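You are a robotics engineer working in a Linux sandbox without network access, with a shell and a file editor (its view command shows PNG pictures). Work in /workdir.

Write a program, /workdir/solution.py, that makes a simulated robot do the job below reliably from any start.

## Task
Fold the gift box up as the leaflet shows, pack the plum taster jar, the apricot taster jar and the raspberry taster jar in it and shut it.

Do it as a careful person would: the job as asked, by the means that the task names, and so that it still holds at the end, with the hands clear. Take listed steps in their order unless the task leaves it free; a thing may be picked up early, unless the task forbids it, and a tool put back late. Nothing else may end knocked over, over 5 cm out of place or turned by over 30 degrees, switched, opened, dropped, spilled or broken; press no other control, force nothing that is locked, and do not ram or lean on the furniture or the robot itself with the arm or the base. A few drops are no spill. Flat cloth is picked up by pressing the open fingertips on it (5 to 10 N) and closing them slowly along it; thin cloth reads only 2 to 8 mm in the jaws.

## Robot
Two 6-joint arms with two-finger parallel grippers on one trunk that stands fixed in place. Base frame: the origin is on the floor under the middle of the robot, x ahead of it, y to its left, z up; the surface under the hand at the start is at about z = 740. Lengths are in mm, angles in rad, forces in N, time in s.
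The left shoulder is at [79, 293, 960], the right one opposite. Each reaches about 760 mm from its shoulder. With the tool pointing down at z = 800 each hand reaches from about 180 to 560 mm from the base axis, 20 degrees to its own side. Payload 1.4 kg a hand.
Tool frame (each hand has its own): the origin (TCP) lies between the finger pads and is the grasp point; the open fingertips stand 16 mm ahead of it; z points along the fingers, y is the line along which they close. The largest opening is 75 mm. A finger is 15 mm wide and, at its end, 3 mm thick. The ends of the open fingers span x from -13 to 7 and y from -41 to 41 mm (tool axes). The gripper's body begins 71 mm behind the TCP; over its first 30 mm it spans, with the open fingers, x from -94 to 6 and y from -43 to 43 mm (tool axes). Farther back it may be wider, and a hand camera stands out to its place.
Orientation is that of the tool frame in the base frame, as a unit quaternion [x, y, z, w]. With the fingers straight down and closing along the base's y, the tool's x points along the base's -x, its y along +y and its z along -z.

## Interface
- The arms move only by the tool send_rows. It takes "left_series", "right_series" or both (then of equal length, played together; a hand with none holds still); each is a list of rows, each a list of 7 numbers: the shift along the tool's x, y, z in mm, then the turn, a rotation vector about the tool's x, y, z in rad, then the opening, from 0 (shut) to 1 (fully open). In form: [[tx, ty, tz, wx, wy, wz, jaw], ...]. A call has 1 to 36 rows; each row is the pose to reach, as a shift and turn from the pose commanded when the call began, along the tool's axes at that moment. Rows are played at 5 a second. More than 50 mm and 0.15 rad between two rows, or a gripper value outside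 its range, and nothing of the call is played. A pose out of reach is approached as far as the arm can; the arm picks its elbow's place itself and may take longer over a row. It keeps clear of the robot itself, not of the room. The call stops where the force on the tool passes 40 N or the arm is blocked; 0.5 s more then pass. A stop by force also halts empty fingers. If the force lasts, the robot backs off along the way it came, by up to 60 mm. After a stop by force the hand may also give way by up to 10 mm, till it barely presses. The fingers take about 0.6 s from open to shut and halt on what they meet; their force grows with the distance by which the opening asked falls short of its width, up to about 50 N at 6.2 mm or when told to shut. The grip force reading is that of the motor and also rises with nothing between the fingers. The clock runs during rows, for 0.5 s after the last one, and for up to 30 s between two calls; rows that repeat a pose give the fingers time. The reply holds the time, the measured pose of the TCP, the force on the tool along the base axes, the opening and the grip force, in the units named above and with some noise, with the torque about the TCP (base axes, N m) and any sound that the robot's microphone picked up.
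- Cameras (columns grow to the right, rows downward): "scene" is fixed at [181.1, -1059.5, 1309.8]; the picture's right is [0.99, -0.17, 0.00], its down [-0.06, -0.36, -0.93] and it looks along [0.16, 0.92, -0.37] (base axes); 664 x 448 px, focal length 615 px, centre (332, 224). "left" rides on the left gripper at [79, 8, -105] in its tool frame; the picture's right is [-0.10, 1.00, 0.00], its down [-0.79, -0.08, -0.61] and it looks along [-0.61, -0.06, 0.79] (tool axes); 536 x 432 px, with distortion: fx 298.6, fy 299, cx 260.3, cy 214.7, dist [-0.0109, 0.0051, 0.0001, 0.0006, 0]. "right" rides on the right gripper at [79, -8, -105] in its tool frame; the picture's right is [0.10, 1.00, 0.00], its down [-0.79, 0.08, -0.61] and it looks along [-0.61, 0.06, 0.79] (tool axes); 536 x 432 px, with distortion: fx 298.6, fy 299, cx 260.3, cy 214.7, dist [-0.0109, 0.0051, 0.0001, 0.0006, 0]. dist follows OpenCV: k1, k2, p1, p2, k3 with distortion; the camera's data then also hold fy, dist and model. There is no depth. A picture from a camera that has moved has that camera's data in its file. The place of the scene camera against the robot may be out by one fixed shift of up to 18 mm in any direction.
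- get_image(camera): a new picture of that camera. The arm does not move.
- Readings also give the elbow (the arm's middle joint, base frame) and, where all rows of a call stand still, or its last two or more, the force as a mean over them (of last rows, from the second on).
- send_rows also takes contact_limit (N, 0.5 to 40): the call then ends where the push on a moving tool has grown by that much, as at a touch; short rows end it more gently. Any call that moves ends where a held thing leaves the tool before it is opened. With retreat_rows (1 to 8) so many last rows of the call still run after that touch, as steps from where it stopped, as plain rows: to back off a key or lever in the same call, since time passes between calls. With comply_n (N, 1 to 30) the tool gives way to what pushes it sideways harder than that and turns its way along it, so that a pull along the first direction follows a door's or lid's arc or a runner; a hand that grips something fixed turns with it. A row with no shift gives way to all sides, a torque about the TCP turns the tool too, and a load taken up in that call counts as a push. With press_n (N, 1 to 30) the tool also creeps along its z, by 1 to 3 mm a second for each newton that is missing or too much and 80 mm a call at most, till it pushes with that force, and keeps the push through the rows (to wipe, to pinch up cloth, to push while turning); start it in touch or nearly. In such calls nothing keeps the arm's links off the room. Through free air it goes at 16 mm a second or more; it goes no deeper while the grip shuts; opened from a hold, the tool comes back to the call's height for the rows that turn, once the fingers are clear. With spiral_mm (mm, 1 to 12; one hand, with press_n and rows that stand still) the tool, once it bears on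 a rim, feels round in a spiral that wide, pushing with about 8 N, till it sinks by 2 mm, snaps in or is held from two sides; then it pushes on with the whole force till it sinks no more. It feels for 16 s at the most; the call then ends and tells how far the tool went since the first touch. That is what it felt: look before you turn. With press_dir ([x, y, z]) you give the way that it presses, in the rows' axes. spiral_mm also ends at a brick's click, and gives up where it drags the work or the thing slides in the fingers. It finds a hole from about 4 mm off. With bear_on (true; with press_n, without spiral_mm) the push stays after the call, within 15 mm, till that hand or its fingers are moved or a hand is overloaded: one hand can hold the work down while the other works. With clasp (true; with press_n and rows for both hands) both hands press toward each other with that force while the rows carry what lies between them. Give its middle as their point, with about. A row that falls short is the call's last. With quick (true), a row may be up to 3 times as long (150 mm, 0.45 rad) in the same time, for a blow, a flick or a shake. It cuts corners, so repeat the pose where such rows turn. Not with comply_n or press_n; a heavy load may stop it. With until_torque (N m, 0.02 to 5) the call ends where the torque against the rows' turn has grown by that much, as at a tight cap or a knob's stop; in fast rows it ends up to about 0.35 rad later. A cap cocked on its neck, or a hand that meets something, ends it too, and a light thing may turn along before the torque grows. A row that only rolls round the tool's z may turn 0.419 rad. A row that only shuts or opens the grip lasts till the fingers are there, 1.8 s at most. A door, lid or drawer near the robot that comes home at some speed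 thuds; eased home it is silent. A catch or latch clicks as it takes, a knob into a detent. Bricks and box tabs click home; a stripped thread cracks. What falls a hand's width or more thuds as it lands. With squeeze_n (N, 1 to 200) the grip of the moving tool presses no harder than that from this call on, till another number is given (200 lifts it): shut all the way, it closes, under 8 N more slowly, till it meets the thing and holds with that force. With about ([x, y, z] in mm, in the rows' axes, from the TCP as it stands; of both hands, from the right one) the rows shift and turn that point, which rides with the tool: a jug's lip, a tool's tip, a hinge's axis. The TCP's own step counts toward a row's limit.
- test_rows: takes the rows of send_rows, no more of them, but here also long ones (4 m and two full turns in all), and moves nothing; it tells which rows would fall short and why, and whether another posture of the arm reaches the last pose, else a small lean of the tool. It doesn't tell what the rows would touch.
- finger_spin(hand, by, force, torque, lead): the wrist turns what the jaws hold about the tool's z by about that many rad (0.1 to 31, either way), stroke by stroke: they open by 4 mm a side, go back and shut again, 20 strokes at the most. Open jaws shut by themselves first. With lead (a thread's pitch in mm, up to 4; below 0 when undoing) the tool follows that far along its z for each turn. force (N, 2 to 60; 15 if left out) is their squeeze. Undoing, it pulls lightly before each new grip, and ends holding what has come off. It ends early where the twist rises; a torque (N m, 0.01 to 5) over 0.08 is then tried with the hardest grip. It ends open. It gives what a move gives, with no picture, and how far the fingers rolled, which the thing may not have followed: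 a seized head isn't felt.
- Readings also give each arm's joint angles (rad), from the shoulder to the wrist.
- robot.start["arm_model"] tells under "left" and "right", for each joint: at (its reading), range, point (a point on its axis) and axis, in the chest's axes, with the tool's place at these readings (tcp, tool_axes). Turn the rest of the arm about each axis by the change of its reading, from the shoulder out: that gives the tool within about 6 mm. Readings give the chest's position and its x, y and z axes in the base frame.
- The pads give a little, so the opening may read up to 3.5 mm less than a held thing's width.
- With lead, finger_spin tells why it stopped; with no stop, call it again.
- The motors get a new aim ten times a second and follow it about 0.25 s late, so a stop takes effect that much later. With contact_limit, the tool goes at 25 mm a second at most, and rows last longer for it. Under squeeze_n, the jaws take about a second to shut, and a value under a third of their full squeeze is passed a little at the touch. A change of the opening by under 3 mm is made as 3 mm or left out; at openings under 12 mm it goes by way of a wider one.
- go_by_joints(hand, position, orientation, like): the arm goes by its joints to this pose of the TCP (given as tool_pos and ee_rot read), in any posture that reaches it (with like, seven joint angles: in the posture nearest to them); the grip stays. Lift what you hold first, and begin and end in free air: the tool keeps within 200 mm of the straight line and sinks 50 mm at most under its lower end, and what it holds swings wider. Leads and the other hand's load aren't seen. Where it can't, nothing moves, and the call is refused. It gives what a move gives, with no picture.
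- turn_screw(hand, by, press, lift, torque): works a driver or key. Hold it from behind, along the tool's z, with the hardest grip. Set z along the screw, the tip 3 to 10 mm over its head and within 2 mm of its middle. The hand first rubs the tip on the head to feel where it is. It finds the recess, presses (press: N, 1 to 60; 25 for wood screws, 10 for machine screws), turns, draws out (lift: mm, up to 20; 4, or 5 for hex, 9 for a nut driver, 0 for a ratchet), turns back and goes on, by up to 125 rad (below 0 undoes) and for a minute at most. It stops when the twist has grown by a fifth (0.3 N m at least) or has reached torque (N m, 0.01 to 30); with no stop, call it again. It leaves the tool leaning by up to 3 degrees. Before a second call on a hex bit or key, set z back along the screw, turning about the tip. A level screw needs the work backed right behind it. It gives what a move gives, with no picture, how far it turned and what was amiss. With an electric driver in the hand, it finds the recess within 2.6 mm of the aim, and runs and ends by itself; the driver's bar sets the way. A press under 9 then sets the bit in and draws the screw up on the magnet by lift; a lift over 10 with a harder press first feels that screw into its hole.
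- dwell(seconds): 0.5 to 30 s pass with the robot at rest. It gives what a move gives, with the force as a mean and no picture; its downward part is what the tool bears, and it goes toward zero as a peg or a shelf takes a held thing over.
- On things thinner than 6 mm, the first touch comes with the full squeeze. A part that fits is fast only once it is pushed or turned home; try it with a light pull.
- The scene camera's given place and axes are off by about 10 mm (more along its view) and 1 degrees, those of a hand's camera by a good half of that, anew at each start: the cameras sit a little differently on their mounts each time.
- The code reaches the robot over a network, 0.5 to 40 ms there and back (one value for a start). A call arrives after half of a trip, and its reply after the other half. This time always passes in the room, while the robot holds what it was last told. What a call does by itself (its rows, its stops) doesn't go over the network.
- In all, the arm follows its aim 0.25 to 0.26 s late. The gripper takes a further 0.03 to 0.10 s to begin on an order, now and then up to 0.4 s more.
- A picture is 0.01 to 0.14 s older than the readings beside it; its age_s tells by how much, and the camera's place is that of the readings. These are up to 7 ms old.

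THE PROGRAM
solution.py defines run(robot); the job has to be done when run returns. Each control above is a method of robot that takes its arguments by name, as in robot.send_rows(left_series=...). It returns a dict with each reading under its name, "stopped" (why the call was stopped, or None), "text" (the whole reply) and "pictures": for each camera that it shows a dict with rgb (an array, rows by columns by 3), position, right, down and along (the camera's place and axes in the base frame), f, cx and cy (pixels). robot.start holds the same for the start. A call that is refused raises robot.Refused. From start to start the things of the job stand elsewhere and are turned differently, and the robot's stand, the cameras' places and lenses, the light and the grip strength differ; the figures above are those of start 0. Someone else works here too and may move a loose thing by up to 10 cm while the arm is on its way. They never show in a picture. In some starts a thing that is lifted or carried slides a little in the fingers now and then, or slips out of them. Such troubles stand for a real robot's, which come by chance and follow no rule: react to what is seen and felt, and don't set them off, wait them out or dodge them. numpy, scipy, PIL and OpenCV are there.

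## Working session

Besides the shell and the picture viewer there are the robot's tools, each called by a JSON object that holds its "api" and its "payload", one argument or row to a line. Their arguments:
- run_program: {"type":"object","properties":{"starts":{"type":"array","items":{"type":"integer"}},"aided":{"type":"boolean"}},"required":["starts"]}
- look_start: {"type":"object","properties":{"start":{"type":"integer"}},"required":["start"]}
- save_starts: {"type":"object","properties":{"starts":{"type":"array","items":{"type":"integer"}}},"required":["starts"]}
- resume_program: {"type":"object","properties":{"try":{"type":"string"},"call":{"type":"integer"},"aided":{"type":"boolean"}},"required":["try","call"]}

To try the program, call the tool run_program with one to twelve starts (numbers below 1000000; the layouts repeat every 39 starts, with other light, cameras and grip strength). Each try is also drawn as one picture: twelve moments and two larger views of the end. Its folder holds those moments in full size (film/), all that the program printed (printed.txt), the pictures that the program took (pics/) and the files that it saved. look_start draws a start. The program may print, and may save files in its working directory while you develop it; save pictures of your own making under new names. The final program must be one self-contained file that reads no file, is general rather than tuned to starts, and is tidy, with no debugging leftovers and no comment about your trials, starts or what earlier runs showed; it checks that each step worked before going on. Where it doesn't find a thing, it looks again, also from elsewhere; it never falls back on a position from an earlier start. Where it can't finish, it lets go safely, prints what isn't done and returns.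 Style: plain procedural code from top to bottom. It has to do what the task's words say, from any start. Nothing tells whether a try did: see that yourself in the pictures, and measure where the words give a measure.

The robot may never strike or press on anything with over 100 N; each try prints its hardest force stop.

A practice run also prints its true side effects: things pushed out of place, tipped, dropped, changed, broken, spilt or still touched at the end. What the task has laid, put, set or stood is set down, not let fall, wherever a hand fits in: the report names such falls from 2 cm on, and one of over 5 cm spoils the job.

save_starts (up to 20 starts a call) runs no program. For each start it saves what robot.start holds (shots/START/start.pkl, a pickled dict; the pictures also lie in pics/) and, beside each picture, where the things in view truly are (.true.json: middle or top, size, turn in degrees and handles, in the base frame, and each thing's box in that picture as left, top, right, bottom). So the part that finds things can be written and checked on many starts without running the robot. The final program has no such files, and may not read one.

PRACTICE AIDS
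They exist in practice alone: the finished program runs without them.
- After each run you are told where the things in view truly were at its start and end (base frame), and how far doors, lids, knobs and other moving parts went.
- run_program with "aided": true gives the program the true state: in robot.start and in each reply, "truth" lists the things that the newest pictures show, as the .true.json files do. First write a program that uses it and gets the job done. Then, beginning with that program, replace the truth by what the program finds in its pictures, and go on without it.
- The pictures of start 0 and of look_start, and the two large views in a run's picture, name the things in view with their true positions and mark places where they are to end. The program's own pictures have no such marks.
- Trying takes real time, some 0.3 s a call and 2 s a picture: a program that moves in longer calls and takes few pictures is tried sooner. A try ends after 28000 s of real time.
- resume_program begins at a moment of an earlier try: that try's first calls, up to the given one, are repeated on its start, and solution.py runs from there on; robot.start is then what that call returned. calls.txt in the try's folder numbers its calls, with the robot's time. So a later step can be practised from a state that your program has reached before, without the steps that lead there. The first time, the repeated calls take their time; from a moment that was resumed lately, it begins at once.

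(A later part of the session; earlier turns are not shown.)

```bash
cd /workdir; cat src/e_side.py src/f_lid.py
```

```text
def turn_box(hand, goal):
    """Takes the box by its front wall and sets it with the lid away from the robot."""
    start, grip = S['x'][:3].copy(), V(-40 * SIDE[hand], -57, 28)
    go(hand, *over_lid(hand)[:2], to(on_box(*grip) + 70 * UP, leaning(hand, 18, 0), 50, v=45), to(on_box(*grip)), to())
    go(hand, to(gap=0, n=4), squeeze_n=20)
    way = []
    for u in (1 - np.cos(np.linspace(.3, np.pi, 20))) / 2:
        x, y, yaw = start + V(*(goal - start)[:2], wrap(goal[2] - start[2])) * u
        way.append(to(V(x, y, TABLE + 1) + rz(yaw) @ grip, rz(yaw - start[2]) @ leaning(hand, 18 * (1 - u), 0)))
    go(hand, *way, to(n=2)); st('turned', hand)
    go(hand, to(gap=50, n=3), to(S['aim'][hand]['P'] + 70 * UP), squeeze_n=200)
    loosen(BOX, V(8, 8, 3), goal)


def fold_ear(hand, wall):
    name, s, d = f'{hand} {wall} ear', SIDE[hand], 1 if wall == 'back' else -1

    def sweep(a, force):
        tilt = max(0, a - 100) * .2 * d + 13 * (d > 0)
        return to(**face(name, -s * np.interp(a, (30, 90), (137, 133)), d * np.interp(a, (90, 170), (77, 68)), -6, a, force),
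                  R=work_axes() @ tool(-90 * s, tilt, -s * np.interp(a, (40, 110), (53, 45))))

    P = face(name, -s * 137, d * 77, -22, fold(name))['P']
    go(hand, to(P + push(hand, 0, 60, 50), sweep(0, 0)['R'], 0, ZERO, TIP, v=45), to(P),
       *[sweep(a, 1.4) for a in range(-10, 171, 15)], to(n=2)); st('ear', hand)
    go(hand, *[sweep(a, 0) for a in (145, 125, 105, 85, 65)], to(spot(hand, 0, 190, 80), v=35))
    lk(hand, [name], [82])


def draw_walls_in(hand):
    """Sets the front and back walls upright: the fingers' edges press on both ears and draw them together."""
    R = work_axes() @ rz(-5 * SIDE[hand]) @ tool(90 * SIDE[hand], 0, -52 * SIDE[hand])
    go(hand, to(spot(hand, 0, 190, 110), leaning(hand, 10, 45)), to(spot(hand, 0, 150, 100), R, 70, t=V(-19, 0, -3), v=45))
    for wide in (72, 62):
        go(hand, to(spot(hand, 0, 99, 70), gap=wide, n=2), to(), to(spot(hand, 0, 99, 50), v=5), to(F=-7 * UP),
           to(spot(hand, 0, 99, 45), gap=30, n=7), to()); st('in', hand)
        go(hand, to(F=ZERO), to(spot(hand, 0, 99, 70)))
    go(hand, to(spot(hand, 0, 170, 100), v=35))
    lk(hand, ['front', 'back'], [86, 85])


def hold_box(hand, force=16):
    hold(hand, -8, 45, leaning(hand, 22, 12), force)


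def leave_box(hand):
    return [to(F=ZERO), to(spot(hand, -14, 45, 90), v=30), to(spot(hand, -60, 130, 150), v=45), rest(hand)]


def raise_side(hand):
    go(hand, to(spot(hand, 0, 240, 70), leaning(hand, 5, 45), 40, ZERO, outer_tip(hand, 40), v=45), *wedge(hand, 0, 204)); st('under', hand)
    go(hand, *[to(**arc(hand, 0, 98.3, a, r, 110), v=30) for a, r in (
        (3, 97), (8, 96), (15, 95), (24, 94), (34, 93), (45, 92), (56, 92), (67, 92), (78, 92), (90, 92))]); st('97', hand)
    go(hand, to(F=ZERO), *[to(**arc(hand, 0, 98.3, a, r), v=40) for a, r in ((75, 96), (60, 102), (48, 110), (45, 150))],
       to(spot(hand, 0, 250, 70), leaning(hand, 10, 55), 0, t=TIP, v=35))
    lk(hand, [f'{hand} outer', f'{hand} top', f'{hand} inner'], [40, 3, 8])


def roll_side(hand):
    """One finger rolls the wall top and the inner wall over the ears; the other ends behind the outer wall."""
    def finger(out, z, gap, lean, outward=0, up=0, **pace):
        return to(spot(hand, -2, out, z), leaning(hand, 22, lean), gap, push(hand, 0, outward, up), inner_tip(hand, gap), **pace)

    go(hand, finger(180, 25, 0, 62, v=30), finger(162, 31, 0, 62), finger(152, 44, 0, 60, -1, 1), finger(137, 58, 10, 58, -1.2, .8),
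       finger(120, 66, 20, 58, -1.4), finger(102, 68, 30, 58, -1.8, -.5), finger(97, 68, 32, 58, -6, -2, n=3),
       finger(91, 66, 32, 58, -6, -5, n=2), finger(87, 61, 32, 58, -4, -9, n=2))
    clicks = S['clicks']
    for attempt in range(4):
        go(hand, finger(83, 53, 32, 58, -3, -20, n=3), to(n=3)); st('ridge', hand)
        if S['clicks'] > clicks or attempt == 3:
            break
        go(hand, finger(82, 53, 34, 50, -2, -7), finger(76, 50, 36, 36, -1, -5), finger(70, 43, 38, 20, 0, -4), finger(69, 32, 38, 8, .5, -3),
           finger(74, 24, 30, 0, 1, -3), finger(82, 22, 20, 0, 0, -1)); st('c', hand)
        for gap in (8, 8.2, 7.8, 8.4, 8):
            go(hand, to(spot(hand, -2, 95, 36), gap=gap, F=ZERO, t=V(-8, 0, 4)), to(n=4)); st(f"pinch {S['reply'][hand + '_finger_force']}", hand)
            if S['reply'][hand + '_finger_force'] < 22:
                go(hand, to(F=-14 * UP), to(spot(hand, 4, 95, 33), F=-26 * UP, n=4), to(n=2)); st('slid', hand)
                go(hand, to(spot(hand, -2, 95, in_box(at(hand))[2] + 4), F=ZERO))
            open_jaws(hand, 15); st('open', hand)
            if S['clicks'] > clicks:
                break
            go(hand, to(spot(hand, -2, 95, 36), v=8))
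        go(hand, finger(84, 36, 17, 4, -1.5), finger(82, 48, 22, 28, -2), finger(82, 58, 32, 58, -2.5)); st('back', hand)
    go(hand, to(F=ZERO), to(spot(hand, -10, 115, 95)), to(spot(hand, -10, 190, 110), v=40))
    lk(hand, [f'{hand} outer', f'{hand} top', f'{hand} inner'], [90, 90, 90])


# ---------------------------------------------------------------- the jars

GRIP_HEIGHT = 35


def bearing(hand, xy):
    d = xy[:2] - shoulder(hand)[:2]
    return np.degrees(np.arctan2(d[1], d[0])), norm(d)


def pick(hand, xy, pitch):
    P, R = V(*xy, TABLE + GRIP_HEIGHT), rz(bearing(hand, xy)[0]) @ tool(0, pitch)
    go(hand, to(P + 70 * UP, R, 75, ZERO, ZERO, v=45), to(P + 12 * UP), to(P, v=6), to())
    go(hand, to(gap=0, n=2), to(n=3), squeeze_n=30); st('picked', hand)
    return opening(hand) > 35


def pack(hand, xy, ahead, out, pitch):
    pick(hand, xy, pitch)
    R, z = leaning(hand, pitch, 0, 8 if out else 0), GRIP_HEIGHT + 3
    go(hand, to(S['aim'][hand]['P'] + 48 * UP, F=UP), to(spot(hand, -25, 170, z + 48), R, v=40),
       to(spot(hand, -25, 135, z + 68), v=40), to(spot(hand, -25, out, z + 68), v=40), to(spot(hand, ahead, out, z + 42)),
       to(spot(hand, ahead, out, z + 8), v=12), to(spot(hand, ahead, out, z - 2), v=4), to(F=-2 * UP), to()); st('down', hand)
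    go(hand, to(F=ZERO))
    open_jaws(hand, 51); st('open', hand)
    go(hand, to(spot(hand, ahead - 6, out, z + 25), v=12), to(spot(hand, -35, out, 105)), to(spot(hand, -40, 190, 130), v=45))


# ---------------------------------------------------------------- the lid

def hold_jar(hand):
    R = leaning(hand, 22, 18, -90)
    go(hand, to(spot(hand, -70, 150, 150), R, 0, ZERO, TIP, v=45), to(spot(hand, -50, 45, 120), v=45),
       to(spot(hand, -25, 40, 62)), *touch_down(spot(hand, -21, 40, 40), 16))


def leave_jar(hand):
    return [to(F=ZERO), to(spot(hand, -25, 40, 62)), to(spot(hand, -50, 45, 120), v=35), to(spot(hand, -70, 150, 150), v=45), rest(hand)]


def fold_wing(hand):
    name, s = f'{hand} wing', SIDE[hand]

    def sweep(a, force):
        return to(**face(name, -s * np.interp(a, (50, 110), (126, 121)), 151, np.interp(a, (-10, 20, 80, 130), (-6, 0, 0, -6)), a, force),
                  R=work_axes() @ tool(-s * np.interp(a, (40, 110), (68, 90)), np.interp(a, (40, 100, 170), (0, 13, 30)),
                                       -s * np.interp(a, (40, 110), (55, 45))))

    P = face(name, -s * 126, 151, -24, fold(name))['P']
    go(hand, to(P + push(hand, -60, 120, 20), sweep(0, 0)['R'], 0, ZERO, TIP, v=45), to(P + push(hand, 0, 60, 10), v=35), to(P),
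       *[sweep(a, 2.8) for a in range(-10, 51, 10)]); st('50', hand)
    go(hand, *[sweep(a, 2.8) for a in range(60, 181, 15)], to(n=2)); st('wing', hand)
    go(hand, *[sweep(a, 0) for a in (145, 125, 105, 85, 65)], to(spot(hand, 0, 190, 110), v=35))
    lk(hand, [name], [88])


def on_tuck(hand, lid, tuck, r, z=1.5):
    angles = S['x'][FOLDS]
    angles[[CREASES.index('lid'), CREASES.index('tuck')]] = lid, tuck
    R, t = folded(angles)['tuck']
    return on_box(*(R @ V(-30 * SIDE[hand], 213.7 + r, z) + t))


def crease_tuck(hand):
    def grip(tuck, r=27, lid=0, **more):
        return to(on_tuck(hand, lid, tuck, r), work_axes() @ ry(-tuck - lid) @ tool(-90 * SIDE[hand], 0, -20 * SIDE[hand]), **more)

    start = fold('tuck')
    go(hand, to(spot(hand, -20, 150, 250), grip(start)['R'], 40, ZERO, V(-5, 0, 3), v=45), grip(start, 85, v=35), grip(start), to())
    go(hand, to(gap=0, n=4), squeeze_n=30); st('pinch', hand)
    go(hand, to(F=-4 * UP), *[grip(a, lid=-3) for a in range(25, 86, 10)], to(n=2)); st('folded', hand)
    go(hand, *[grip(a) for a in (70, 55, 42)], to(F=ZERO))
    open_jaws(hand, 30)
    go(hand, grip(42, 85)); lk(hand, ['lid', 'tuck'], [0, 40])


def shut_lid(hand):
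    s = SIDE[hand]

    def pitched(pitch):
        return work_axes() @ ry(-pitch) @ tool(-90 * s, 0, -35 * s)

    def straddle(lid, tuck, ahead, down, gap, r=38, z=-1, **more):
        return to(on_tuck(hand, lid, tuck, r, z), pitched(max(-8, lid + tuck / 2 - 90) if tuck > 70 else 0), gap, push(hand, ahead, 0, -down),
                  TIP - V(0, s * gap / 2, 0), **more)

    def tell(tag): st(f"{tag} {S['reply'][hand + '_finger_force']}", hand)

    start = fold('tuck')
    go(hand, straddle(0, start, 0, 0, 68, 40, -30), straddle(0, start, 0, 0, 68, 40), straddle(6, start + 6, -.5, 1, 68, 40),
       straddle(9, 62, 0, 2.5, 68), straddle(11, 80, 0, 4, 68), straddle(12, 95, .5, 4.5, 68), straddle(14, 110, 1, 4.5, 60), to()); tell('110')
    go(hand, straddle(16, 114, .5, 4.5, 42, n=2), straddle(22, 126, -.7, 3.8, 35, n=3), to()); tell('22')
    go(hand, straddle(30, 128, -.7, 3, 35, v=6), straddle(38, 128, -.6, 2.6, 35, v=6), to()); tell('38')
    go(hand, straddle(46, 128, -.4, 2.4, 35, v=6), straddle(56, 128, -.3, 2.3, 35, v=6), to()); tell('56'); snap('scene')
    go(hand, straddle(62, 128, 0, 2.2, 35, v=6), straddle(69, 128, 0, 2.2, 35, v=6), to()); tell('in'); snap('scene')
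    back = TIP + V(0, s * 30, 0)
    go(hand, to(t=TIP + V(0, s * S['aim'][hand]['gap'] / 2, 0)), to(spot(hand, -10, 30, 79), pitched(10), 60, -3 * UP, back, n=4)); tell('opened')
    go(hand, to(spot(hand, -15, 30, 57), v=5), to(F=-10 * UP), to(n=3)); st('shut', hand); snap('scene')
    go(hand, to(F=ZERO), to(spot(hand, -30, 40, 130))); st('left', hand)
    go(hand, rest(hand)); S['robot'].dwell(seconds=3); snap('scene'); st('end')
```

```bash
cd /workdir; cat src/dbg.py; for f in x3 x10 x11; do echo "--- $f"; cat src/$f.py; done; cat mk2 state.sh pr.sh
```

```text
# ---- dev only
import pickle, json
np.set_printoptions(precision=1,suppress=True,linewidth=200)
T={}; LOG=[]
TN={'front':'front wall','back':'back wall','lid':'lid','tuck':'tuck flap'}
for _s in ('left ','right '): TN.update({_s+'front ear':_s+'front ear',_s+'back ear':_s+'back ear',_s+'wing':_s+'lid wing',_s+'outer':_s+'outer wall',_s+'top':_s+'wall top',_s+'inner':_s+'inner wall'})
LIVE=[]
def truth(): return LIVE
class Spy:
    def __init__(s,r): s.r=r; s.start=r.start; s.Refused=r.Refused; s.note(r.start)
    def note(s,r):
        if r.get('truth'):
            LIVE[:]=[t['name'] for t in r['truth']]
            for t in r['truth']: T[t['name']]=t
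        return r
    def __getattr__(s,k):
        def f(**a):
            N[0]+=1; return s.note(getattr(s.r,k)(**a))
        return f
N=[0]; STATES={}
def mark():
    if 'dry' not in S and 'aim' in S: STATES[N[0]]=pickle.dumps(({k:v for k,v in S.items() if k not in('robot','reply')},T,N[0]))
def tang(n): truth(); return T.get('gift box '+TN[n],{}).get('now',0)
def tpose(): truth(); b=T['gift box']; return V(*b['centre'][:2],b['yaw'])
def short(n): return ''.join(w[0] for w in n.split()) if ' ' in n else n
def st(tag='',h=None):
    live=truth(); s=f"#{N[0]} {tag}"
    if h:
        d=S['aim'][h]; p,R=hand_pose(h)
        s+=f" tip{in_box(at(h))} err{(at(h)-d['P'])@box_axes()} rot{np.degrees(turn_vector(R@d['R'].T))@box_axes()} op{opening(h)}"
    if 'gift box' in T:
        s+=f" box{tpose()} t{T['gift box']['tilt']} de{S['x'][:3]-tpose()} "
        s+=' '.join(f"{short(n)}{'=' if 'gift box '+TN[n] in live else '?'}{tang(n):.0f}"+(f"({fold(n):.0f})" if abs(fold(n)-tang(n))>3 else '') for n in CREASES if abs(tang(n))>=1.5 or abs(fold(n)-tang(n))>3)
    if S['reply'].get('stopped'): s+=' STOP '+S['reply']['stopped'][:60]
    for k in S['reply']:
        if 'out of reach' in k: s+=' SHORT '+k[:5]+str(S['reply'][k])[:80]
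        if 'sound' in k or 'heard' in k: s+=f" SOUND {S['reply'][k]}"
    print(s)
def cheat(pose=True,sd=2):
    truth()
    if pose: loosen(BOX,V(2,2,.7),tpose())
    for n in CREASES: loosen(FOLD[n],sd if abs(tang(n))>1 else .3,tang(n))
def overlay(view,x=None):
    x=S['x'] if x is None else x
    im=np.clip(view['rgb'][...,::-1]*1.4,0,255).astype(np.uint8); cam=camera_on_box(view,x)
    for n,(R,t) in folded(x[FOLDS]).items():
        P=(RIMS[n][0]+1.5*UP)@R.T+t
        for u in project(cam,P[(P-cam['C'])@cam['R'][:,2]>20]): cv2.circle(im,tuple(np.round(u*4).astype(int).tolist()),3,(0,0,255),-1,cv2.LINE_AA,2)
    return im
_learn=learn
def learn(view,*a,**k):
    if 'dry' in S: return 99
    truth(); before=(S['x'].copy(),S['cov'].copy()); hits=_learn(view,*a,**k)
    LOG.append(dict(view={k:view[k] for k in ('camera','rgb','lens','q') if k in view},before=before,after=S['x'].copy(),truth={n:dict(t) for n,t in T.items()},live=truth(),time=S['reply']['time'],gap={h:opening(h) for h in HANDS}))
    cv2.imwrite(f"v{len(LOG):03d}.jpg",overlay(view)); return hits
_move=move
def move(plans,**k):
    mark(); ok=_move(plans,**k); truth()
    if not ok: st('   !',list(plans)[0])
    return ok
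def save():
    pickle.dump(LOG,open('log.pkl','wb'))
def run(robot):
    try: job(Spy(robot))
    finally:
        if 'dry' not in S: save()
        if QUIET[0] and 'dry' not in S: print(' '*3200)
QUIET=[1]
def O(yaw=0,lx=0,ly=0): return box_axes()@tool(yaw,lx,ly)
def BF(x,y,z): return box_axes()@V(x,y,z)
def wake2(robot):
    """start from any moment"""
    S.update(robot=robot,reply=robot.start,sent={},lag={},mount={},aim={h:dict(gap=opening0(robot,h),t=TIP) for h in HANDS}); first_belief()
    for h in HANDS: take_up_readings(h)
    for h in HANDS: w=rest(h); swing(h,w['P'],w['R'])
    move({h:[to(gap=75,n=4)] for h in HANDS})
    for h in HANDS:
        S['mount'][h]=fit_mount(robot.get_image(camera=h)['pictures'][h],*read_pose(h),opening(h))
    snap('scene'); cheat()
def opening0(robot,h): return min(75.,robot.start[h+'_opening'])
def calibrate():
    c=on_box(0,40,0)
    for h in HANDS:
        s=SIDE[h]
        for d,R in [(V(-20,s*90,170),tool(0,10,0)),(V(20,s*30,110),tool(-s*90,15,-s*25)),(V(-70,s*130,100),tool(s*15,0,s*15)),(V(30,s*20,70),tool(-s*30,30,0))]:
            go(h,to(c+d,R,v=45),to()); n=look(h)
        st(f'cal {n}',h); go(h,to(c+V(0,s*100,190),tool(0,20),v=45),rest(h))
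    look('scene')
import base64,zlib
def save():
    pickle.dump(LOG,open('log.pkl','wb'))
    pickle.dump((S['x'],S['cov'],S['mount']),open('belief.pkl','wb')); mark(); pickle.dump(STATES,open('states.pkl','wb'))
def wake3(robot,home=True):
    S['clicks']=0
    S.update(robot=robot,reply=robot.start,sent={},lag={},aim={h:dict(gap=opening0(robot,h),t=TIP) for h in HANDS})
    S['x'],S['cov'],S['mount']=pickle.loads(zlib.decompress(base64.b64decode(BELIEF)))
    for h in HANDS: take_up_readings(h)
    for h in HANDS:
        w=rest(h) if home else S['aim'][h]; swing(h,w['P'],w['R'])
    snap('scene'); cheat()

_snap=snap
def snap(c): mark(); return _snap(c)
def wake4(robot):
    s,t,N[0]=pickle.loads(zlib.decompress(base64.b64decode(STATE)))
    S['clicks']=0; S.update(s,robot=robot,reply=robot.start); T.update(t)
    if 'dry' in S: robot.r.c={h:[*S['sent'][h],S['aim'][h]['gap']/75] for h in HANDS}
def lk(h,names,guess,sd=8,box=3):
    loosen(BOX,V(box,box,box/2))
    for n,g in zip(names,guess): loosen(FOLD[n],sd,g)
    n=look(h); st(f'look {n}')

CHEAT=[0]
_lk=lk
def lk(h,*a,**k):
    if not CHEAT[0]: return _lk(h,*a,**k)
    if 'dry' in S:
        for n,g in zip(*a[:2]): loosen(FOLD[n],1,g)
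        return
    snap(h); snap('scene'); cheat(); st('seen')
--- x3
def job(robot):
    N[0]=33; wake3(robot)
    prise('right', 22, 46, 108.7, 12, 32); lk('right', ['front'], [11]); go('right',rest('right'))
    raise_back_wall('left'); raise_front_wall('right'); snap('scene'); st('end')
--- x10
def job(robot):
    wake4(robot); CHEAT[0]=1
    roll_side('right')
    move({'left':leave_box('left'),'right':[rest('right')]}); hold_box('right')
    raise_side('left'); roll_side('left')
    move({'right':leave_box('right'),'left':[rest('left')]})
    snap('scene')
    for n,h,where in (('plum','left',(17,0,42)),('apricot','left',(-22,38,30)),('raspberry','right',(-22,38,30))):
        xy=V(*T[n+' taster jar']['centre'][:2])
        if 'dry' in S: xy=V(380,450*SIDE[h])
        pack(h,xy,*where); lk(h,[],[]); print([in_box(V(*T[m+' taster jar']['centre'])) for m in ('plum','apricot','raspberry')])
        go(h,rest(h))
    for h in ('right','left'):
        o=OTHER[h]
        hold_jar(o); st('hold',o); fold_wing(h); move({h:[rest(h)],o:leave_jar(o)})
    crease_tuck('right'); shut_lid('right')
--- x11
def job(robot):
    wake4(robot); CHEAT[0]=1
    shut_lid('right')
#!/bin/bash
cd /workdir; cat src/a_geom.py src/b_move.py src/c_see.py $(for f in "$@"; do echo src/$f.py; done) > solution.py; python3 -m py_compile solution.py
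#!/bin/bash
# dev only: inline the state of run $1 after call $2
python3 - "$1" "$2" <<'P'
import sys,pickle,base64,zlib,os,glob
d=glob.glob(f'/workdir/runs/{sys.argv[1]}_*')[0]
open('/workdir/src/sta.py','w').write("STATE=%r\n"%base64.b64encode(zlib.compress(pickle.load(open(d+'/states.pkl','rb'))[int(sys.argv[2])])))
P
#!/bin/bash
# pr.sh RUN [a,b] [regex of crease names to drop]
cat /workdir/runs/$1_*/printed.txt | sed 's/ de\[[^]]*\]//; s/tuck?17//; s/([0-9-]*)//g; s/rot\[[^]]*\]//; s/[lr][fb]e[=?][0-9]* //g; s/  */ /g' | sed -E "s/ (${3:-zzz})[=?]-?[0-9]+//g" | cut -c1-230 | sed -n "${2:-1,200}p"
```

```bash
cd /workdir; ./pr.sh 056 1,60 'front|back|[lr][oti]'; ./pr.sh 055 1,60 'front|back|[lr][oti]'; ./pr.sh 054 1,60 'front|back|[lr][oti]'; ls runs/056_start10 runs/056_start10/pics
```

```text
#217 110 1.2 tip[ 33.3 -12.2 139.5] err[ 3.3 -9.2 0.1] op60.5 box[429. -26. -90.] t0 lid=24 tuck=99 lw=90 rw=89
#218 ! tip[ 32.6 -15.4 127.6] err[0. 0. 0.] op34.2 box[433. -26. -88.] t0 lid=33 tuck=109 lw=90 rw=89 STOP stopped in row 6 (right hand): the held thing left the tool;
#218 22 3.0 tip[ 32.6 -15.4 127.6] err[0. 0. 0.] op34.2 box[433. -26. -88.] t0 lid=33 tuck=109 lw=90 rw=89 STOP stopped in row 6 (right hand): the held thing left the tool;
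#219 38 4.8 tip[ 34.5 -37.7 97.2] err[ 4.5 -16.5 -6.2] op34.5 box[433. -26. -88.] t0 lid=55 tuck=103 lw=90 rw=89
#220 56 1.4 tip[ 26.3 -33.8 80.2] err[-3.7 -1.8 2.4] op34.0 box[446. -19. -89.] t0 lid=62 tuck=101 lw=90 rw=89
#222 in 1.3 tip[ 23.6 -29.8 65. ] err[-6.4 4.7 7.3] op33.8 box[452. -16. -87.] t0 lid=68 tuck=103 lw=90 rw=89
#224 opened 1.1 tip[32.6 -9.9 74.8] err[ 2.6 0.1 -4.2] op59.7 box[449. -19. -88.] t0 lid=79 tuck=98 lw=90 rw=89
#225 shut tip[ 31.6 -17.6 53. ] err[ 1.6 -2.6 -4. ] op59.8 box[449. -19. -88.] t0 lid=91 tuck=88 lw=90 rw=89
#227 left tip[ 42.3 -28.3 127.2] err[ 2.3 1.7 -2.8] op59.7 box[449. -19. -88.] t0 lid=92 tuck=88 lw=90 rw=89
#230 end box[449. -19. -88.] t0 lid?92 tuck?88 lw=90 rw=89
 
#217 112 tip[ 34.1 1.5 143.8] err[ 4.1 -2. 1.8] op68.3 box[429. -26. -90.] t0 lid=14 tuck=107 lw=90 rw=89
#218 ! tip[ 33. 16.7 128.8] err[0. 0. 0.] op27.2 box[428. -27. -91.] t0 lid=8 tuck=143 lw=90 rw=89 STOP stopped in row 7 (right hand): the held thing left the tool;
#218 134 tip[ 33. 16.7 128.8] err[0. 0. 0.] op27.2 box[428. -27. -91.] t0 lid=8 tuck=143 lw=90 rw=89 STOP stopped in row 7 (right hand): the held thing left the tool;
#219 rest tip[ 31.3 13.4 180.1] err[ 1.3 -1.5 -2.7] op65.6 box[427. -27. -91.] t0 tuck=58 lw=90 rw=89
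#220 48 tip[ 31.9 -38.9 98.1] err[ 1.9 10.4 -1.8] op55.9 box[404. -24. -97.] t0 lid=8 tuck=67 lw=90 rw=89
#221 102 tip[ 32.6 -37.3 90.8] err[ 2.6 8.2 -1.4] op50.2 box[400. -24. -98.] t0 lid=10 tuck=76 lw=90 rw=89
#222 118 tip[ 31.3 -28.7 85. ] err[1.3 7.8 3.7] op44.9 box[394. -22. -95.] t0 lid=14 tuck=85 lw=90 rw=89
#224 in tip[ 30.2 -23.3 77.7] err[ 0.2 17.8 17.5] op44.5 box[394. -22. -95.] t0 lid=22 tuck=94 lw=90 rw=86
#226 opened tip[32.1 7.8 94.2] err[ 2.1 17.8 13.2] op59.8 box[394. -22. -95.] t0 lid=10 tuck=87 lw=90 rw=86
#227 shut tip[32. 10.3 82.4] err[ 2. 25.3 25.4] op60.2 box[396. -21. -94.] t11 lid=28 tuck=87 lw=90 rw=86
#229 left tip[ 44. -25.9 128.6] err[ 4. 4.1 -1.4] op59.8 box[ 375. -24. -102.] t0 lid=14 tuck=75 lw=90 rw=86
#232 end box[ 374. -26. -104.] t0 lid=14 tuck=74 lw=90 rw=86
 
#217 112 tip[ 34.5 2. 144.7] err[ 4.5 -1.5 2.7] op68.3 box[429. -26. -90.] t0 lid=13 tuck=106 lw=90 rw=89
#218 rest tip[ 30.1 19.6 190. ] err[ 0.1 -0.6 0.7] op68.2 box[429. -26. -90.] t0 lid=2 tuck=53 lw=90 rw=89
#219 50 tip[ 29.3 -56.4 107.6] err[-0.7 0. 4.8] op61.9 box[428. -27. -90.] t0 lid=45 tuck=82 lw=90 rw=89
#220 100 tip[ 30.7 -57.1 85.8] err[ 0.7 -8.7 -1.9] op50.3 box[428. -27. -91.] t0 lid=58 tuck=88 lw=90 rw=89
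#221 118 tip[ 32.4 -50. 72. ] err[ 2.4 -11.9 -7.9] op40.6 box[437. -27. -89.] t0 lid=69 tuck=84 lw=90 rw=89
#223 in tip[ 34.4 -56.3 48.7] err[ 4.4 -13.3 -11.5] op44.4 box[438. -27. -88.] t0 lid=81 tuck=69 lw=90 rw=89
#225 opened tip[ 33.5 -11.6 76.3] err[ 3.5 -1.6 -4.7] op59.7 box[439. -27. -88.] t0 lid=77 tuck=53 lw=90 rw=89
#226 shut tip[ 31.7 -18.1 59.3] err[ 1.7 -3.1 2.3] op59.7 box[439. -27. -88.] t0 lid=86 tuck=36 lw=90 rw=89
#228 left tip[ 41.5 -29. 129.6] err[ 1.5 1. -0.4] op59.5 box[438. -27. -89.] t0 lid=50 tuck=44 lw=90 rw=89
#231 end box[438. -27. -89.] t0 lid?50 tuck=44 lw=90 rw=89
 
runs/056_start10:
belief.pkl
calls.txt
film
film.png
log.pkl
pics
printed.txt
solution.py
states.pkl

runs/056_start10/pics:
268_scene.json
268_scene.png
273_scene.json
273_scene.png
275_scene.json
275_scene.png
278_scene.json
278_scene.png
282_scene.json
282_scene.png
```

View /workdir/runs/056_start10/film.png

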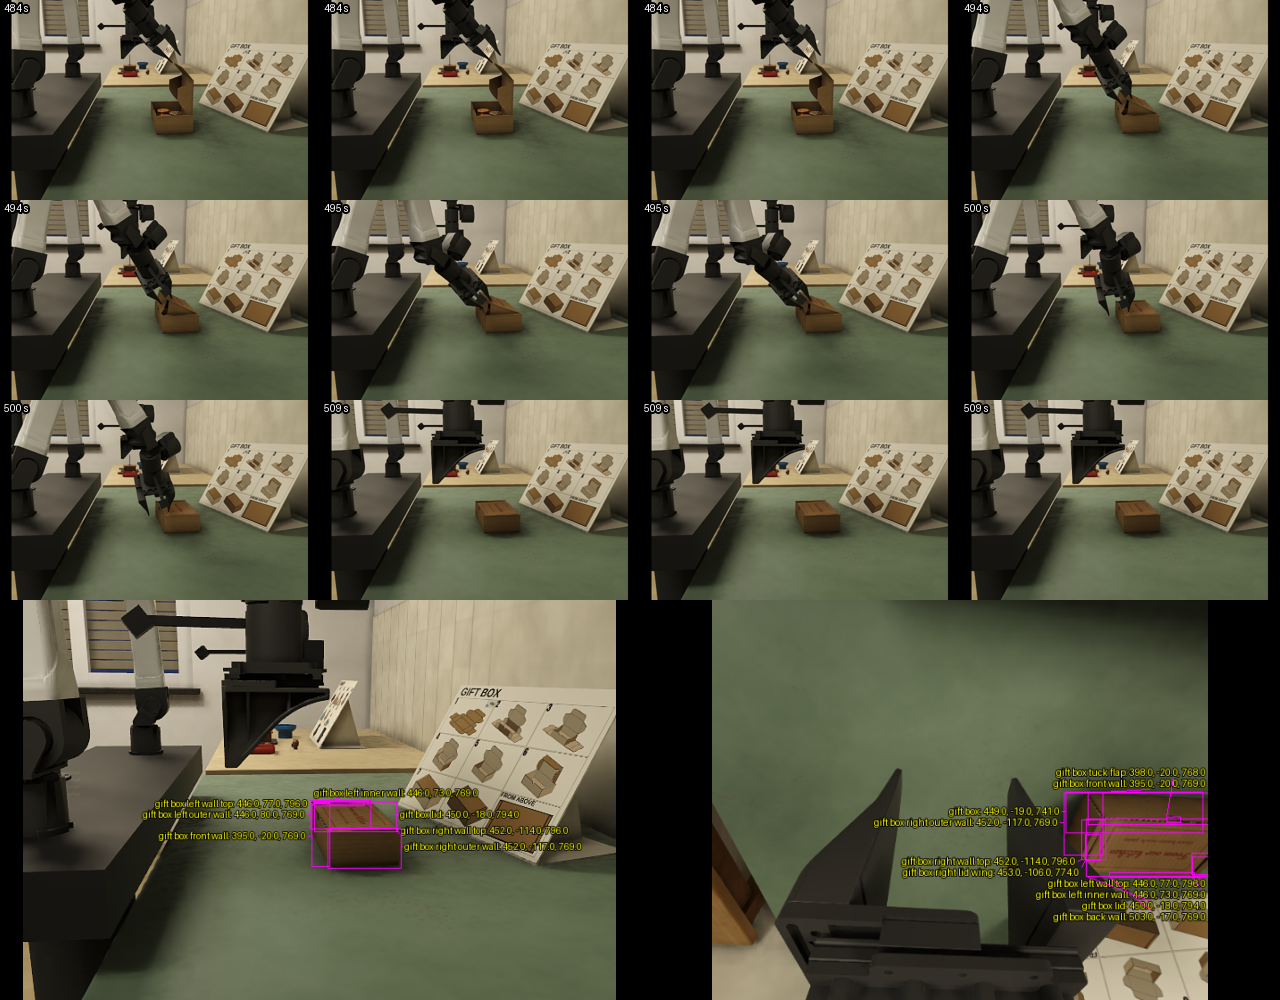

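```bash
cd /workdir; cat dry2.py; cat dev/opt.py; cat dev/clr.py; ls dev
```

```text
"""dry run of solution.py: checks reach and self collision of every row. args: START [x y yaw]"""
import sys,pickle,json,numpy as np,traceback,os
G={}; exec(compile(open('/workdir/solution.py').read(),'solution.py','exec'),G)
H={}
for f in ['base','arm','geo']: exec(open(f'/workdir/dev/{f}.py').read(),H)
from scipy.spatial.transform import Rotation as Rot
s=int(sys.argv[1]); st=pickle.load(open(f'/workdir/shots/{s}/start.pkl','rb')); T={}
for c in ['scene','left','right']:
    for t in json.load(open(f'/workdir/shots/{s}/pics/000_{c}.true.json'))['things']: T[t['name']]=t
if len(sys.argv)>4: T['gift box'].update(centre=[float(sys.argv[2]),float(sys.argv[3]),741],yaw=float(sys.argv[4]))
st['truth']=list(T.values())
class Rb:
    Refused=Exception
    def __init__(s):
        s.start=st; s.t=0; s.usedes=False; s.c={h:[np.array(st[h+'_tool_pos'],float),Rot.from_quat(st[h+'_ee_rot']).as_matrix(),1] for h in ('left','right')}
    def rep(s):
        r=dict(st); r['stopped']=None; r['time']=s.t; r['text']='click' if s.t%40<8 else ''
        for h,(p,R,j) in s.c.items():
            d=G['S'].get('aim',{}).get(h)
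            if d and s.usedes: p,R=d['P']-d['R']@d['t'],d['R']
            r[h+'_tool_pos']=p; r[h+'_ee_rot']=Rot.from_matrix(R).as_quat(); r[h+'_opening']=75*j
        return r
    def check(s,w):
        for h,(p,R,j) in s.c.items():
            m=H['margin'](h,p,R); 
            if m<w.get(h+' lim',9):
                w[h+' lim']=m
                if m>-1: q=H['ik'](h,p,R); w['_'+h]=np.round(q,2)
            if m==-1: return
            w[h+' body']=min(w.get(h+' body',999),H['bodygap'](h,p,R,j))
        g,k=H['armgap'](s.c['left'],s.c['right'])
        if g<w.get('gap',999): w['gap']=g; w['_pair']=tuple(map(int,k))
    def tell(s,w):
        bad={k:round(float(v),2) for k,v in w.items() if k[0]!='_' and v<(.1 if 'lim' in k else 15)}
        if bad: print('   !!',[(f.name,f.lineno) for f in traceback.extract_stack() if f.filename=='solution.py' and f.name not in('run','move','go')][:3],bad,w.get('_pair') if 'gap' in bad else '',*[w.get('_'+h,'').__repr__() for h in s.c if h+' lim' in bad])
    def send_rows(s,left_series=None,right_series=None,**k):
        c0={h:list(v) for h,v in s.c.items()}; w={}; n=len(left_series or right_series); s.t+=n/5+.5
        for i in range(n):
            for h,a in (('left',left_series),('right',right_series)):
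                if a: p,R,_=c0[h]; s.c[h]=[p+R@a[i][:3],R@Rot.from_rotvec(a[i][3:6]).as_matrix(),a[i][6]]
            s.check(w)
        s.tell(w); s.usedes=True; return s.rep()
    def go_by_joints(s,hand,position,orientation,**k):
        s.c[hand][:2]=[np.array(position),Rot.from_quat(orientation).as_matrix()]; w={}; s.check(w); s.tell(w); s.usedes=False; s.t+=2; return s.rep()
    def get_image(s,camera): return s.rep()
    def dwell(s,seconds): s.t+=seconds; return s.rep()
exec(open('/workdir/dev/clr.py').read())
_cm=G['commands']
def commands(hand,wps):
    seen={}; HAND[0]=hand
    for i,s_ in enumerate(G['steps'](G['S']['aim'][hand],[dict(w,v=min(w['v'],6)) for w in wps])):
        for n,v in clear(s_['P'],s_['R'],s_['gap'],s_['t'],lim=3).items():
            if n!='table' or v[1][:3]!='tip': seen.setdefault(n,set()).add(v[1])
    if seen and '-c' in sys.argv: print('  touch',[(f.name,f.lineno) for f in traceback.extract_stack() if f.filename=='solution.py' and f.name not in('run','move','go','<dictcomp>')][:2],hand[0],' '.join(sh(n)+':'+','.join(sorted(p)) for n,p in seen.items()))
    return _cm(hand,wps)
G['commands']=commands
G['S']['dry']=1; G['st']=lambda *a,**k:None
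os.chdir('/tmp'); r=Rb(); G['run'](r); np.set_printoptions(precision=2); print('time',round(r.t))
"""static two-hand checks. import via exec"""
import numpy as np,pickle,itertools
G={}
for f in ['a_geom','b_move','d_fold']: exec(open(f'/workdir/src/{f}.py').read(),G)
H={}
for f in ['base','arm','geo']: exec(open(f'/workdir/dev/{f}.py').read(),H)
globals().update({k:v for k,v in G.items() if not k.startswith('__')}); first_belief()
def cmd(h,P,R,F=ZERO,t=TIP,gap=0,**k):
    q=step_joints(h,dict(P=P,R=R,t=t)); m0=min((q-Q_MIN).min(),(Q_MAX-q).min())
    qc=q+jacobian(h,q,P).T@F/1000/STIFFNESS; m=min(m0,(qc-Q_MIN).min(),(Q_MAX-qc).min())
    return m,(*chain(h,np.clip(qc,Q_MIN,Q_MAX))[:2],gap/75)
def one(h,*a,**k):
    m,c=cmd(h,*a,**k); return m,H['bodygap'](h,*c),c
def two(cl,cr): return H['armgap'](cl,cr)[0]

exec(open('/workdir/dev/clr.py').read())
"""gripper vs box clearance. needs G (solution globals)"""
import numpy as np,cv2
def _cloud():
    F=[];Fp=[]
    for z in list(np.arange(16.6,-20,-3))+list(np.arange(-24,-72,-6)):
        th=np.interp(-z,[-16.6,-13,-2,9.5,30,50,71],[3.4,5.6,7.7,10,19.1,27.5,27.5]); xs=np.interp(-z,[-16.6,-13,20.5,71],[-1,-6.2,-31.7,-70]); xe=np.interp(-z,[-16.6,-10],[4,7])
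        for x in np.linspace(xs,xe,max(2,int((xe-xs)/5)+1)):
            for t in (0,th*np.interp(x,[xs,xe-8],[.35,1]) if xe-8>xs else th): F.append((x,t,z)); Fp.append('tip' if z>0 else 'fing')
    B=[];Bp=[]
    for x in np.linspace(-94,6,13):
        for y in np.linspace(-43,43,11):
            for z in (-71,-86,-101): B.append((x,y,z)); Bp.append('body')
    for z in np.arange(-110,-230,-12):
        for a in np.arange(0,6.28,.35): B.append((-44+34*np.cos(a),34*np.sin(a),z)); Bp.append('wrist')
    for x in np.arange(10,70,8): B.append((x,0,-110)); Bp.append('cam')
    for x in (-15,0,15):
        for y in (-20,0,20):
            for z in (-15,0,13): B.append((82+x,y,-110+z)); Bp.append('cam')
    return np.array(F),np.array(B),np.array([p+'+' for p in Fp]+[p+'-' for p in Fp]+Bp)
_F,_B,PARTS=_cloud()
_M=np.array([(x,r*np.cos(a),4+r*1.15*np.sin(a)) for x in np.arange(38,101,10) for r in (15,32) for a in np.arange(0,6.28,.35)]+[(x,y,z) for x in (-35,-15,0,15,35) for y in (-38,0,38) for z in (20,40,60,80,100)])
PARTS=np.r_[PARTS,['motor']*len(_M)]
HAND=['left']
def cloud(p,R,gap):
    h=HAND[0]; q=G['joints_for'](h,p,R); d=np.degrees(q); R4=G['rz'](d[0])@G['ry'](d[1]+d[2]+d[3]-180)
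    a=_F+[0,gap/2,0]; return np.vstack([np.vstack([a,a*[1,-1,1],_B])@R.T+p,_M@R4.T+p+R@[-44,0,-166.3]])
_SD={}
for _n,_o in G['OUTLINES'].items():
    _m=np.zeros((1200,1200),np.uint8); cv2.fillPoly(_m,[np.round(_o[:,:2]+600).astype(np.int32)],1); _SD[_n]=cv2.distanceTransform(1-_m,cv2.DIST_L2,5)
def clear(P,R,gap,t,ang=None,lim=4):
    """{panel:(distance,part)} in base frame w/ current belief"""
    x=G['S']['x']; a=x[G['FOLDS']].copy()
    for k,v in (ang or {}).items():
        for i,n in enumerate(G['CREASES']):
            if n==k or n.split(' ',1)[-1]==k: a[i]=v
    c=G['in_box'](cloud(P-R@t,R,gap)); out={}
    for n,(M,s) in G['folded'](a).items():
        q=(c-s)@M; i=np.clip(np.round(q[:,:2]+600).astype(int),0,1199); e=_SD[n][i[:,1],i[:,0]]
        d=np.hypot(e,q[:,2]-1.5)-1.5; k=d.argmin()
        if d[k]<lim: out[n]=(round(float(d[k]),1),str(PARTS[k]))
    k=c[:,2].argmin()
    if c[k,2]<lim: out['table']=(round(float(c[k,2]),1),str(PARTS[k]))
    return out
def sh(n): return ''.join(w[0] for w in n.split()) if ' ' in n else n
def txt(o): return ' '.join(f"{sh(n)}:{p}{d:.0f}" for n,(d,p) in o.items())
def draw(items,ang=None,name='/tmp/a.png',k=1.3):
    """items: list of (P,R,gap,t[,ang]); views along box y, box x, and from above"""
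    rows=[]
    for it in items:
        a=G['S']['x'][G['FOLDS']].copy()
        for kk,v in {**(ang or {}),**(it[4] if len(it)>4 else {})}.items():
            for i,n in enumerate(G['CREASES']):
                if n==kk or n.split(' ',1)[-1]==kk: a[i]=v
        c=G['in_box'](cloud(it[0]-it[1]@it[3],it[1],it[2])); ims=[]
        for i,j,o in ((0,2,(200,300)),(1,2,(200,300)),(0,1,(200,190))):
            im=np.full((320,400,3),255,np.uint8); f=lambda P:np.round(np.c_[P[:,i]*k*.7+o[0],o[1]-P[:,j]*k*.7]).astype(np.int32)
            for n,(M,s) in G['folded'](a).items(): cv2.polylines(im,[f((G['OUTLINES'][n]+[0,0,1.5])@M.T+s)],False,(0,90,180),1,cv2.LINE_AA)
            for u in f(c): cv2.circle(im,tuple(u.tolist()),1,(40,40,40),-1)
            ims.append(im)
        rows.append(np.hstack(ims))
    cv2.imwrite(name,np.vstack(rows))
a1.py
a2.py
a3.py
a4.py
a5.py
arm.py
base.py
cams0.pkl
cfit.py
cfit2.py
clr.py
col.py
coll.pkl
ctl.py
e1.py
e10.py
e11.py
e12.py
e13.py
e14.py
e15.py
e2.py
e3.py
e4.py
e5.py
e6.py
e7.py
e8.py
geo.py
ident_fit.pkl
kin.py
lib0.py
o1.py
opt.py
prep.py
spheres.pkl
tips.py
tips2.py
truepose.json
vis.py
vis0.py
```

```bash
cd /workdir; for r in 053 054 055; do echo == $r; sed -n '/^def shut_lid/,/^# ---- dev/p' runs/${r}_*/solution.py | sed -n 4,24p; done; ./pr.sh 053 1,200 'front|back|[lr][oti]' | tail -14
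```

```text
== 053
        return to(on_tuck(hand, lid, tuck, r, z), work_axes() @ ry(-pitch) @ tool(-90 * SIDE[hand], 0, -38 * SIDE[hand]), gap,
                  push(hand, -c, 0, -s) * force, TIP + V(0, -SIDE[hand] * gap / 2, 0), **more)

    start = fold('tuck')
    go(hand, straddle(0, start, 5, 65, 0, 42, -30), straddle(0, start, 5, 65, 0, 42), straddle(6, start + 6, 5, 65, 1, 42),
       straddle(9, 62, 3, 65, 2.5, 41), straddle(10, 80, 0, 65, 4)); st('80', hand)
    go(hand, straddle(10, 95, -4, 62, 4.5), straddle(12, 110, -10, 58, 4.5)); st('110', hand)
    go(hand, straddle(22, 114, -10, 50, 4), straddle(28, 116, -6, 42, 2), to()); st('116', hand)
    go(hand, straddle(40, 118, 8, 41, 0), straddle(54, 118, 23, 41, 0), to()); st('118', hand); snap('scene')
    go(hand, straddle(60, 118, 29, 41, 0, v=5), straddle(68, 116, 34, 41, 0, v=5), to()); st('in', hand); snap('scene')
    go(hand, to(t=TIP + V(0, SIDE[hand] * 20.5, 0)), to(spot(hand, -14, 30, 78), gap=60, F=-3 * UP, t=TIP + V(0, SIDE[hand] * 30, 0), n=3),
       to(spot(hand, -20, 30, 57), work_axes() @ ry(-15) @ tool(-90 * SIDE[hand], 0, -30 * SIDE[hand]), v=5), to(F=-10 * UP), to(n=3)); st('shut', hand); snap('scene')
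    go(hand, to(F=ZERO), to(spot(hand, -30, 40, 130))); st('left', hand)
    go(hand, rest(hand)); S['robot'].dwell(seconds=3); snap('scene'); st('end')


# ---- dev only
== 054
    def pitched(pitch):
        return work_axes() @ ry(-pitch) @ tool(-90 * s, 0, -35 * s)

    def straddle(lid, tuck, ahead, down, r=38, z=-1, gap=None, **more):
        gap = gap or 2 * r * sincos(90 - tuck / 2)[0] + 3
        return to(on_tuck(hand, lid, tuck, r, z), pitched(max(-2, lid + tuck / 2 - 90)), gap, push(hand, ahead, 0, -down),
                  TIP - V(0, s * gap / 2, 0), **more)

    start = fold('tuck')
    go(hand, straddle(0, start, 0, 0, 42, -30, 68), straddle(0, start, 0, 0, 42, gap=68), straddle(6, start + 6, -.5, 1, 42, gap=68),
       straddle(9, 62, 0, 2.5, 41, gap=68), straddle(10, 80, 0, 4, gap=68), straddle(10, 95, .5, 4.5, gap=68), straddle(10, 112, 1.5, 4, gap=68), to()); st('112', hand)
    go(hand, straddle(8, 90, 0, 1.5, gap=68), straddle(5, 62, 0, 0, gap=68), straddle(4, 58, 0, 0, z=-10, gap=68)); st('rest', hand)
    go(hand, straddle(4, 58, 0, 0, gap=68), straddle(12, 70, -.8, 1.5, gap=68), straddle(25, 76, -.8, 2, gap=68), straddle(38, 78, -.5, 2, gap=68),
       straddle(50, 79, 0, 2), to()); st('50', hand)
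    go(hand, straddle(52, 90, 0, 2.2, n=2), straddle(53, 100, 0, 2.2, n=2)); st('100', hand)
    go(hand, straddle(54, 110, 0, 2.2, n=2), straddle(55, 118, 0, 2.2, n=2), to()); st('118', hand); snap('scene')
    go(hand, straddle(61, 117, 0, 2.2, v=5), straddle(67, 115, 0, 2.2, v=5), to()); st('in', hand); snap('scene')
    back = TIP + V(0, s * 30, 0)
    go(hand, to(t=TIP + V(0, s * S['aim'][hand]['gap'] / 2, 0)), to(spot(hand, -10, 30, 81), pitched(10), 60, -3 * UP, back, n=4)); st('opened', hand)
    go(hand, to(spot(hand, -15, 30, 57), v=5), to(F=-10 * UP), to(n=3)); st('shut', hand); snap('scene')
    go(hand, to(F=ZERO), to(spot(hand, -30, 40, 130))); st('left', hand)
== 055
    def pitched(pitch):
        return work_axes() @ ry(-pitch) @ tool(-90 * s, 0, -35 * s)

    def straddle(lid, tuck, ahead, down, r=38, z=-1, gap=None, **more):
        gap = gap or 2 * r * sincos(90 - tuck / 2)[0] + 3
        return to(on_tuck(hand, lid, tuck, r, z), pitched(max(-2, lid + tuck / 2 - 90)), gap, push(hand, ahead, 0, -down),
                  TIP - V(0, s * gap / 2, 0), **more)

    start = fold('tuck')
    go(hand, straddle(0, start, 0, 0, 42, -30, 68), straddle(0, start, 0, 0, 42, gap=68), straddle(6, start + 6, -.5, 1, 42, gap=68),
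       straddle(9, 62, 0, 2.5, 41, gap=68), straddle(10, 80, 0, 4, gap=68), straddle(10, 95, .5, 4.5, gap=68), straddle(10, 112, 1.5, 4, gap=68), to()); st('112', hand)
    go(hand, straddle(10, 116, 1.5, 4, gap=40, n=2), straddle(10, 134, 1, 3, gap=28, n=4), to()); st('134', hand)
    go(hand, straddle(10, 116, 0, 2, gap=42, n=2), straddle(8, 95, 0, 1, gap=66), straddle(5, 74, 0, 0, gap=66), straddle(4, 70, 0, 0, z=-10, gap=66)); st('rest', hand)
    go(hand, straddle(4, 70, 0, 0, gap=66), straddle(12, 82, -.8, 1.5, gap=66), straddle(25, 88, -.8, 2, gap=66), straddle(38, 90, -.3, 2, gap=64),
       straddle(48, 92, .3, 2), to()); st('48', hand)
    go(hand, straddle(50, 102, .5, 2, n=3)); st('102', hand)
    go(hand, straddle(52, 110, .5, 2, n=2), straddle(54, 120, .3, 2, n=2), to()); st('118', hand); snap('scene')
    go(hand, straddle(61, 120, .3, 2, v=5), straddle(67, 118, .3, 2, v=5), to()); st('in', hand); snap('scene')
    back = TIP + V(0, s * 30, 0)
    go(hand, to(t=TIP + V(0, s * S['aim'][hand]['gap'] / 2, 0)), to(spot(hand, -10, 30, 81), pitched(10), 60, -3 * UP, back, n=4)); st('opened', hand)
    go(hand, to(spot(hand, -15, 30, 57), v=5), to(F=-10 * UP), to(n=3)); st('shut', hand); snap('scene')
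#207 seen box[429. -27. -90.] t0 tuck?14 lw=90 rw=89
#210 pinch tip[ 32. 51.6 186.2] err[ 2. 1.4 -1.2] op2.4 box[429. -27. -90.] t0 tuck=14 lw=90 rw=89
#211 folded tip[ 31.4 33.2 163.6] err[ 1.4 -2.1 -1.5] op2.4 box[430. -27. -90.] t0 tuck=83 lw=90 rw=89
#216 seen box[429. -26. -90.] t0 tuck=41 lw=90 rw=89
#217 80 tip[ 33. -3.5 162.2] err[ 3. -1.7 -0.4] op65.3 box[429. -26. -90.] t0 lid=14 tuck=74 lw=90 rw=89
#218 110 tip[ 33.5 7.2 143.5] err[3.5 8.2 2.7] op58.5 box[429. -26. -90.] t0 lid=12 tuck=114 lw=90 rw=89
#219 116 tip[ 30.3 -2.7 124.9] err[ 0.3 16.3 5.4] op40.0 box[427. -26. -91.] t0 lid=12 tuck=131 lw=90 rw=89
#220 118 tip[ 24.5 -22. 98.2] err[-5.5 15.9 17.6] op41.0 box[416. -22. -91.] t0 lid=23 tuck=128 lw=90 rw=89
#222 in tip[ 22.2 -25.5 77.7] err[-7.8 16.9 20.2] op41.0 box[416. -22. -91.] t0 lid=34 tuck=126 lw=90 rw=89
#224 shut tip[19. 9.9 85.2] err[-11. 29.9 28.2] op60.7 box[415. -22. -91.] t0 lid=33 tuck=79 lw=90 rw=89
#226 ! tip[ 38.7 -21.9 107.5] err[0. 0. 0.] op59.7 box[376. -33. -98.] t0 lid=21 tuck=72 lw=90 rw=89 STOP stopped in row 6 (right hand): the held thing left the tool;
#226 left tip[ 38.7 -21.9 107.5] err[0. 0. 0.] op59.7 box[376. -33. -98.] t0 lid=21 tuck=72 lw=90 rw=89 STOP stopped in row 6 (right hand): the held thing left the tool;
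#229 end box[ 374. -36. -101.] t0 lid=18 tuck=72 lw=90 rw=89
 
```

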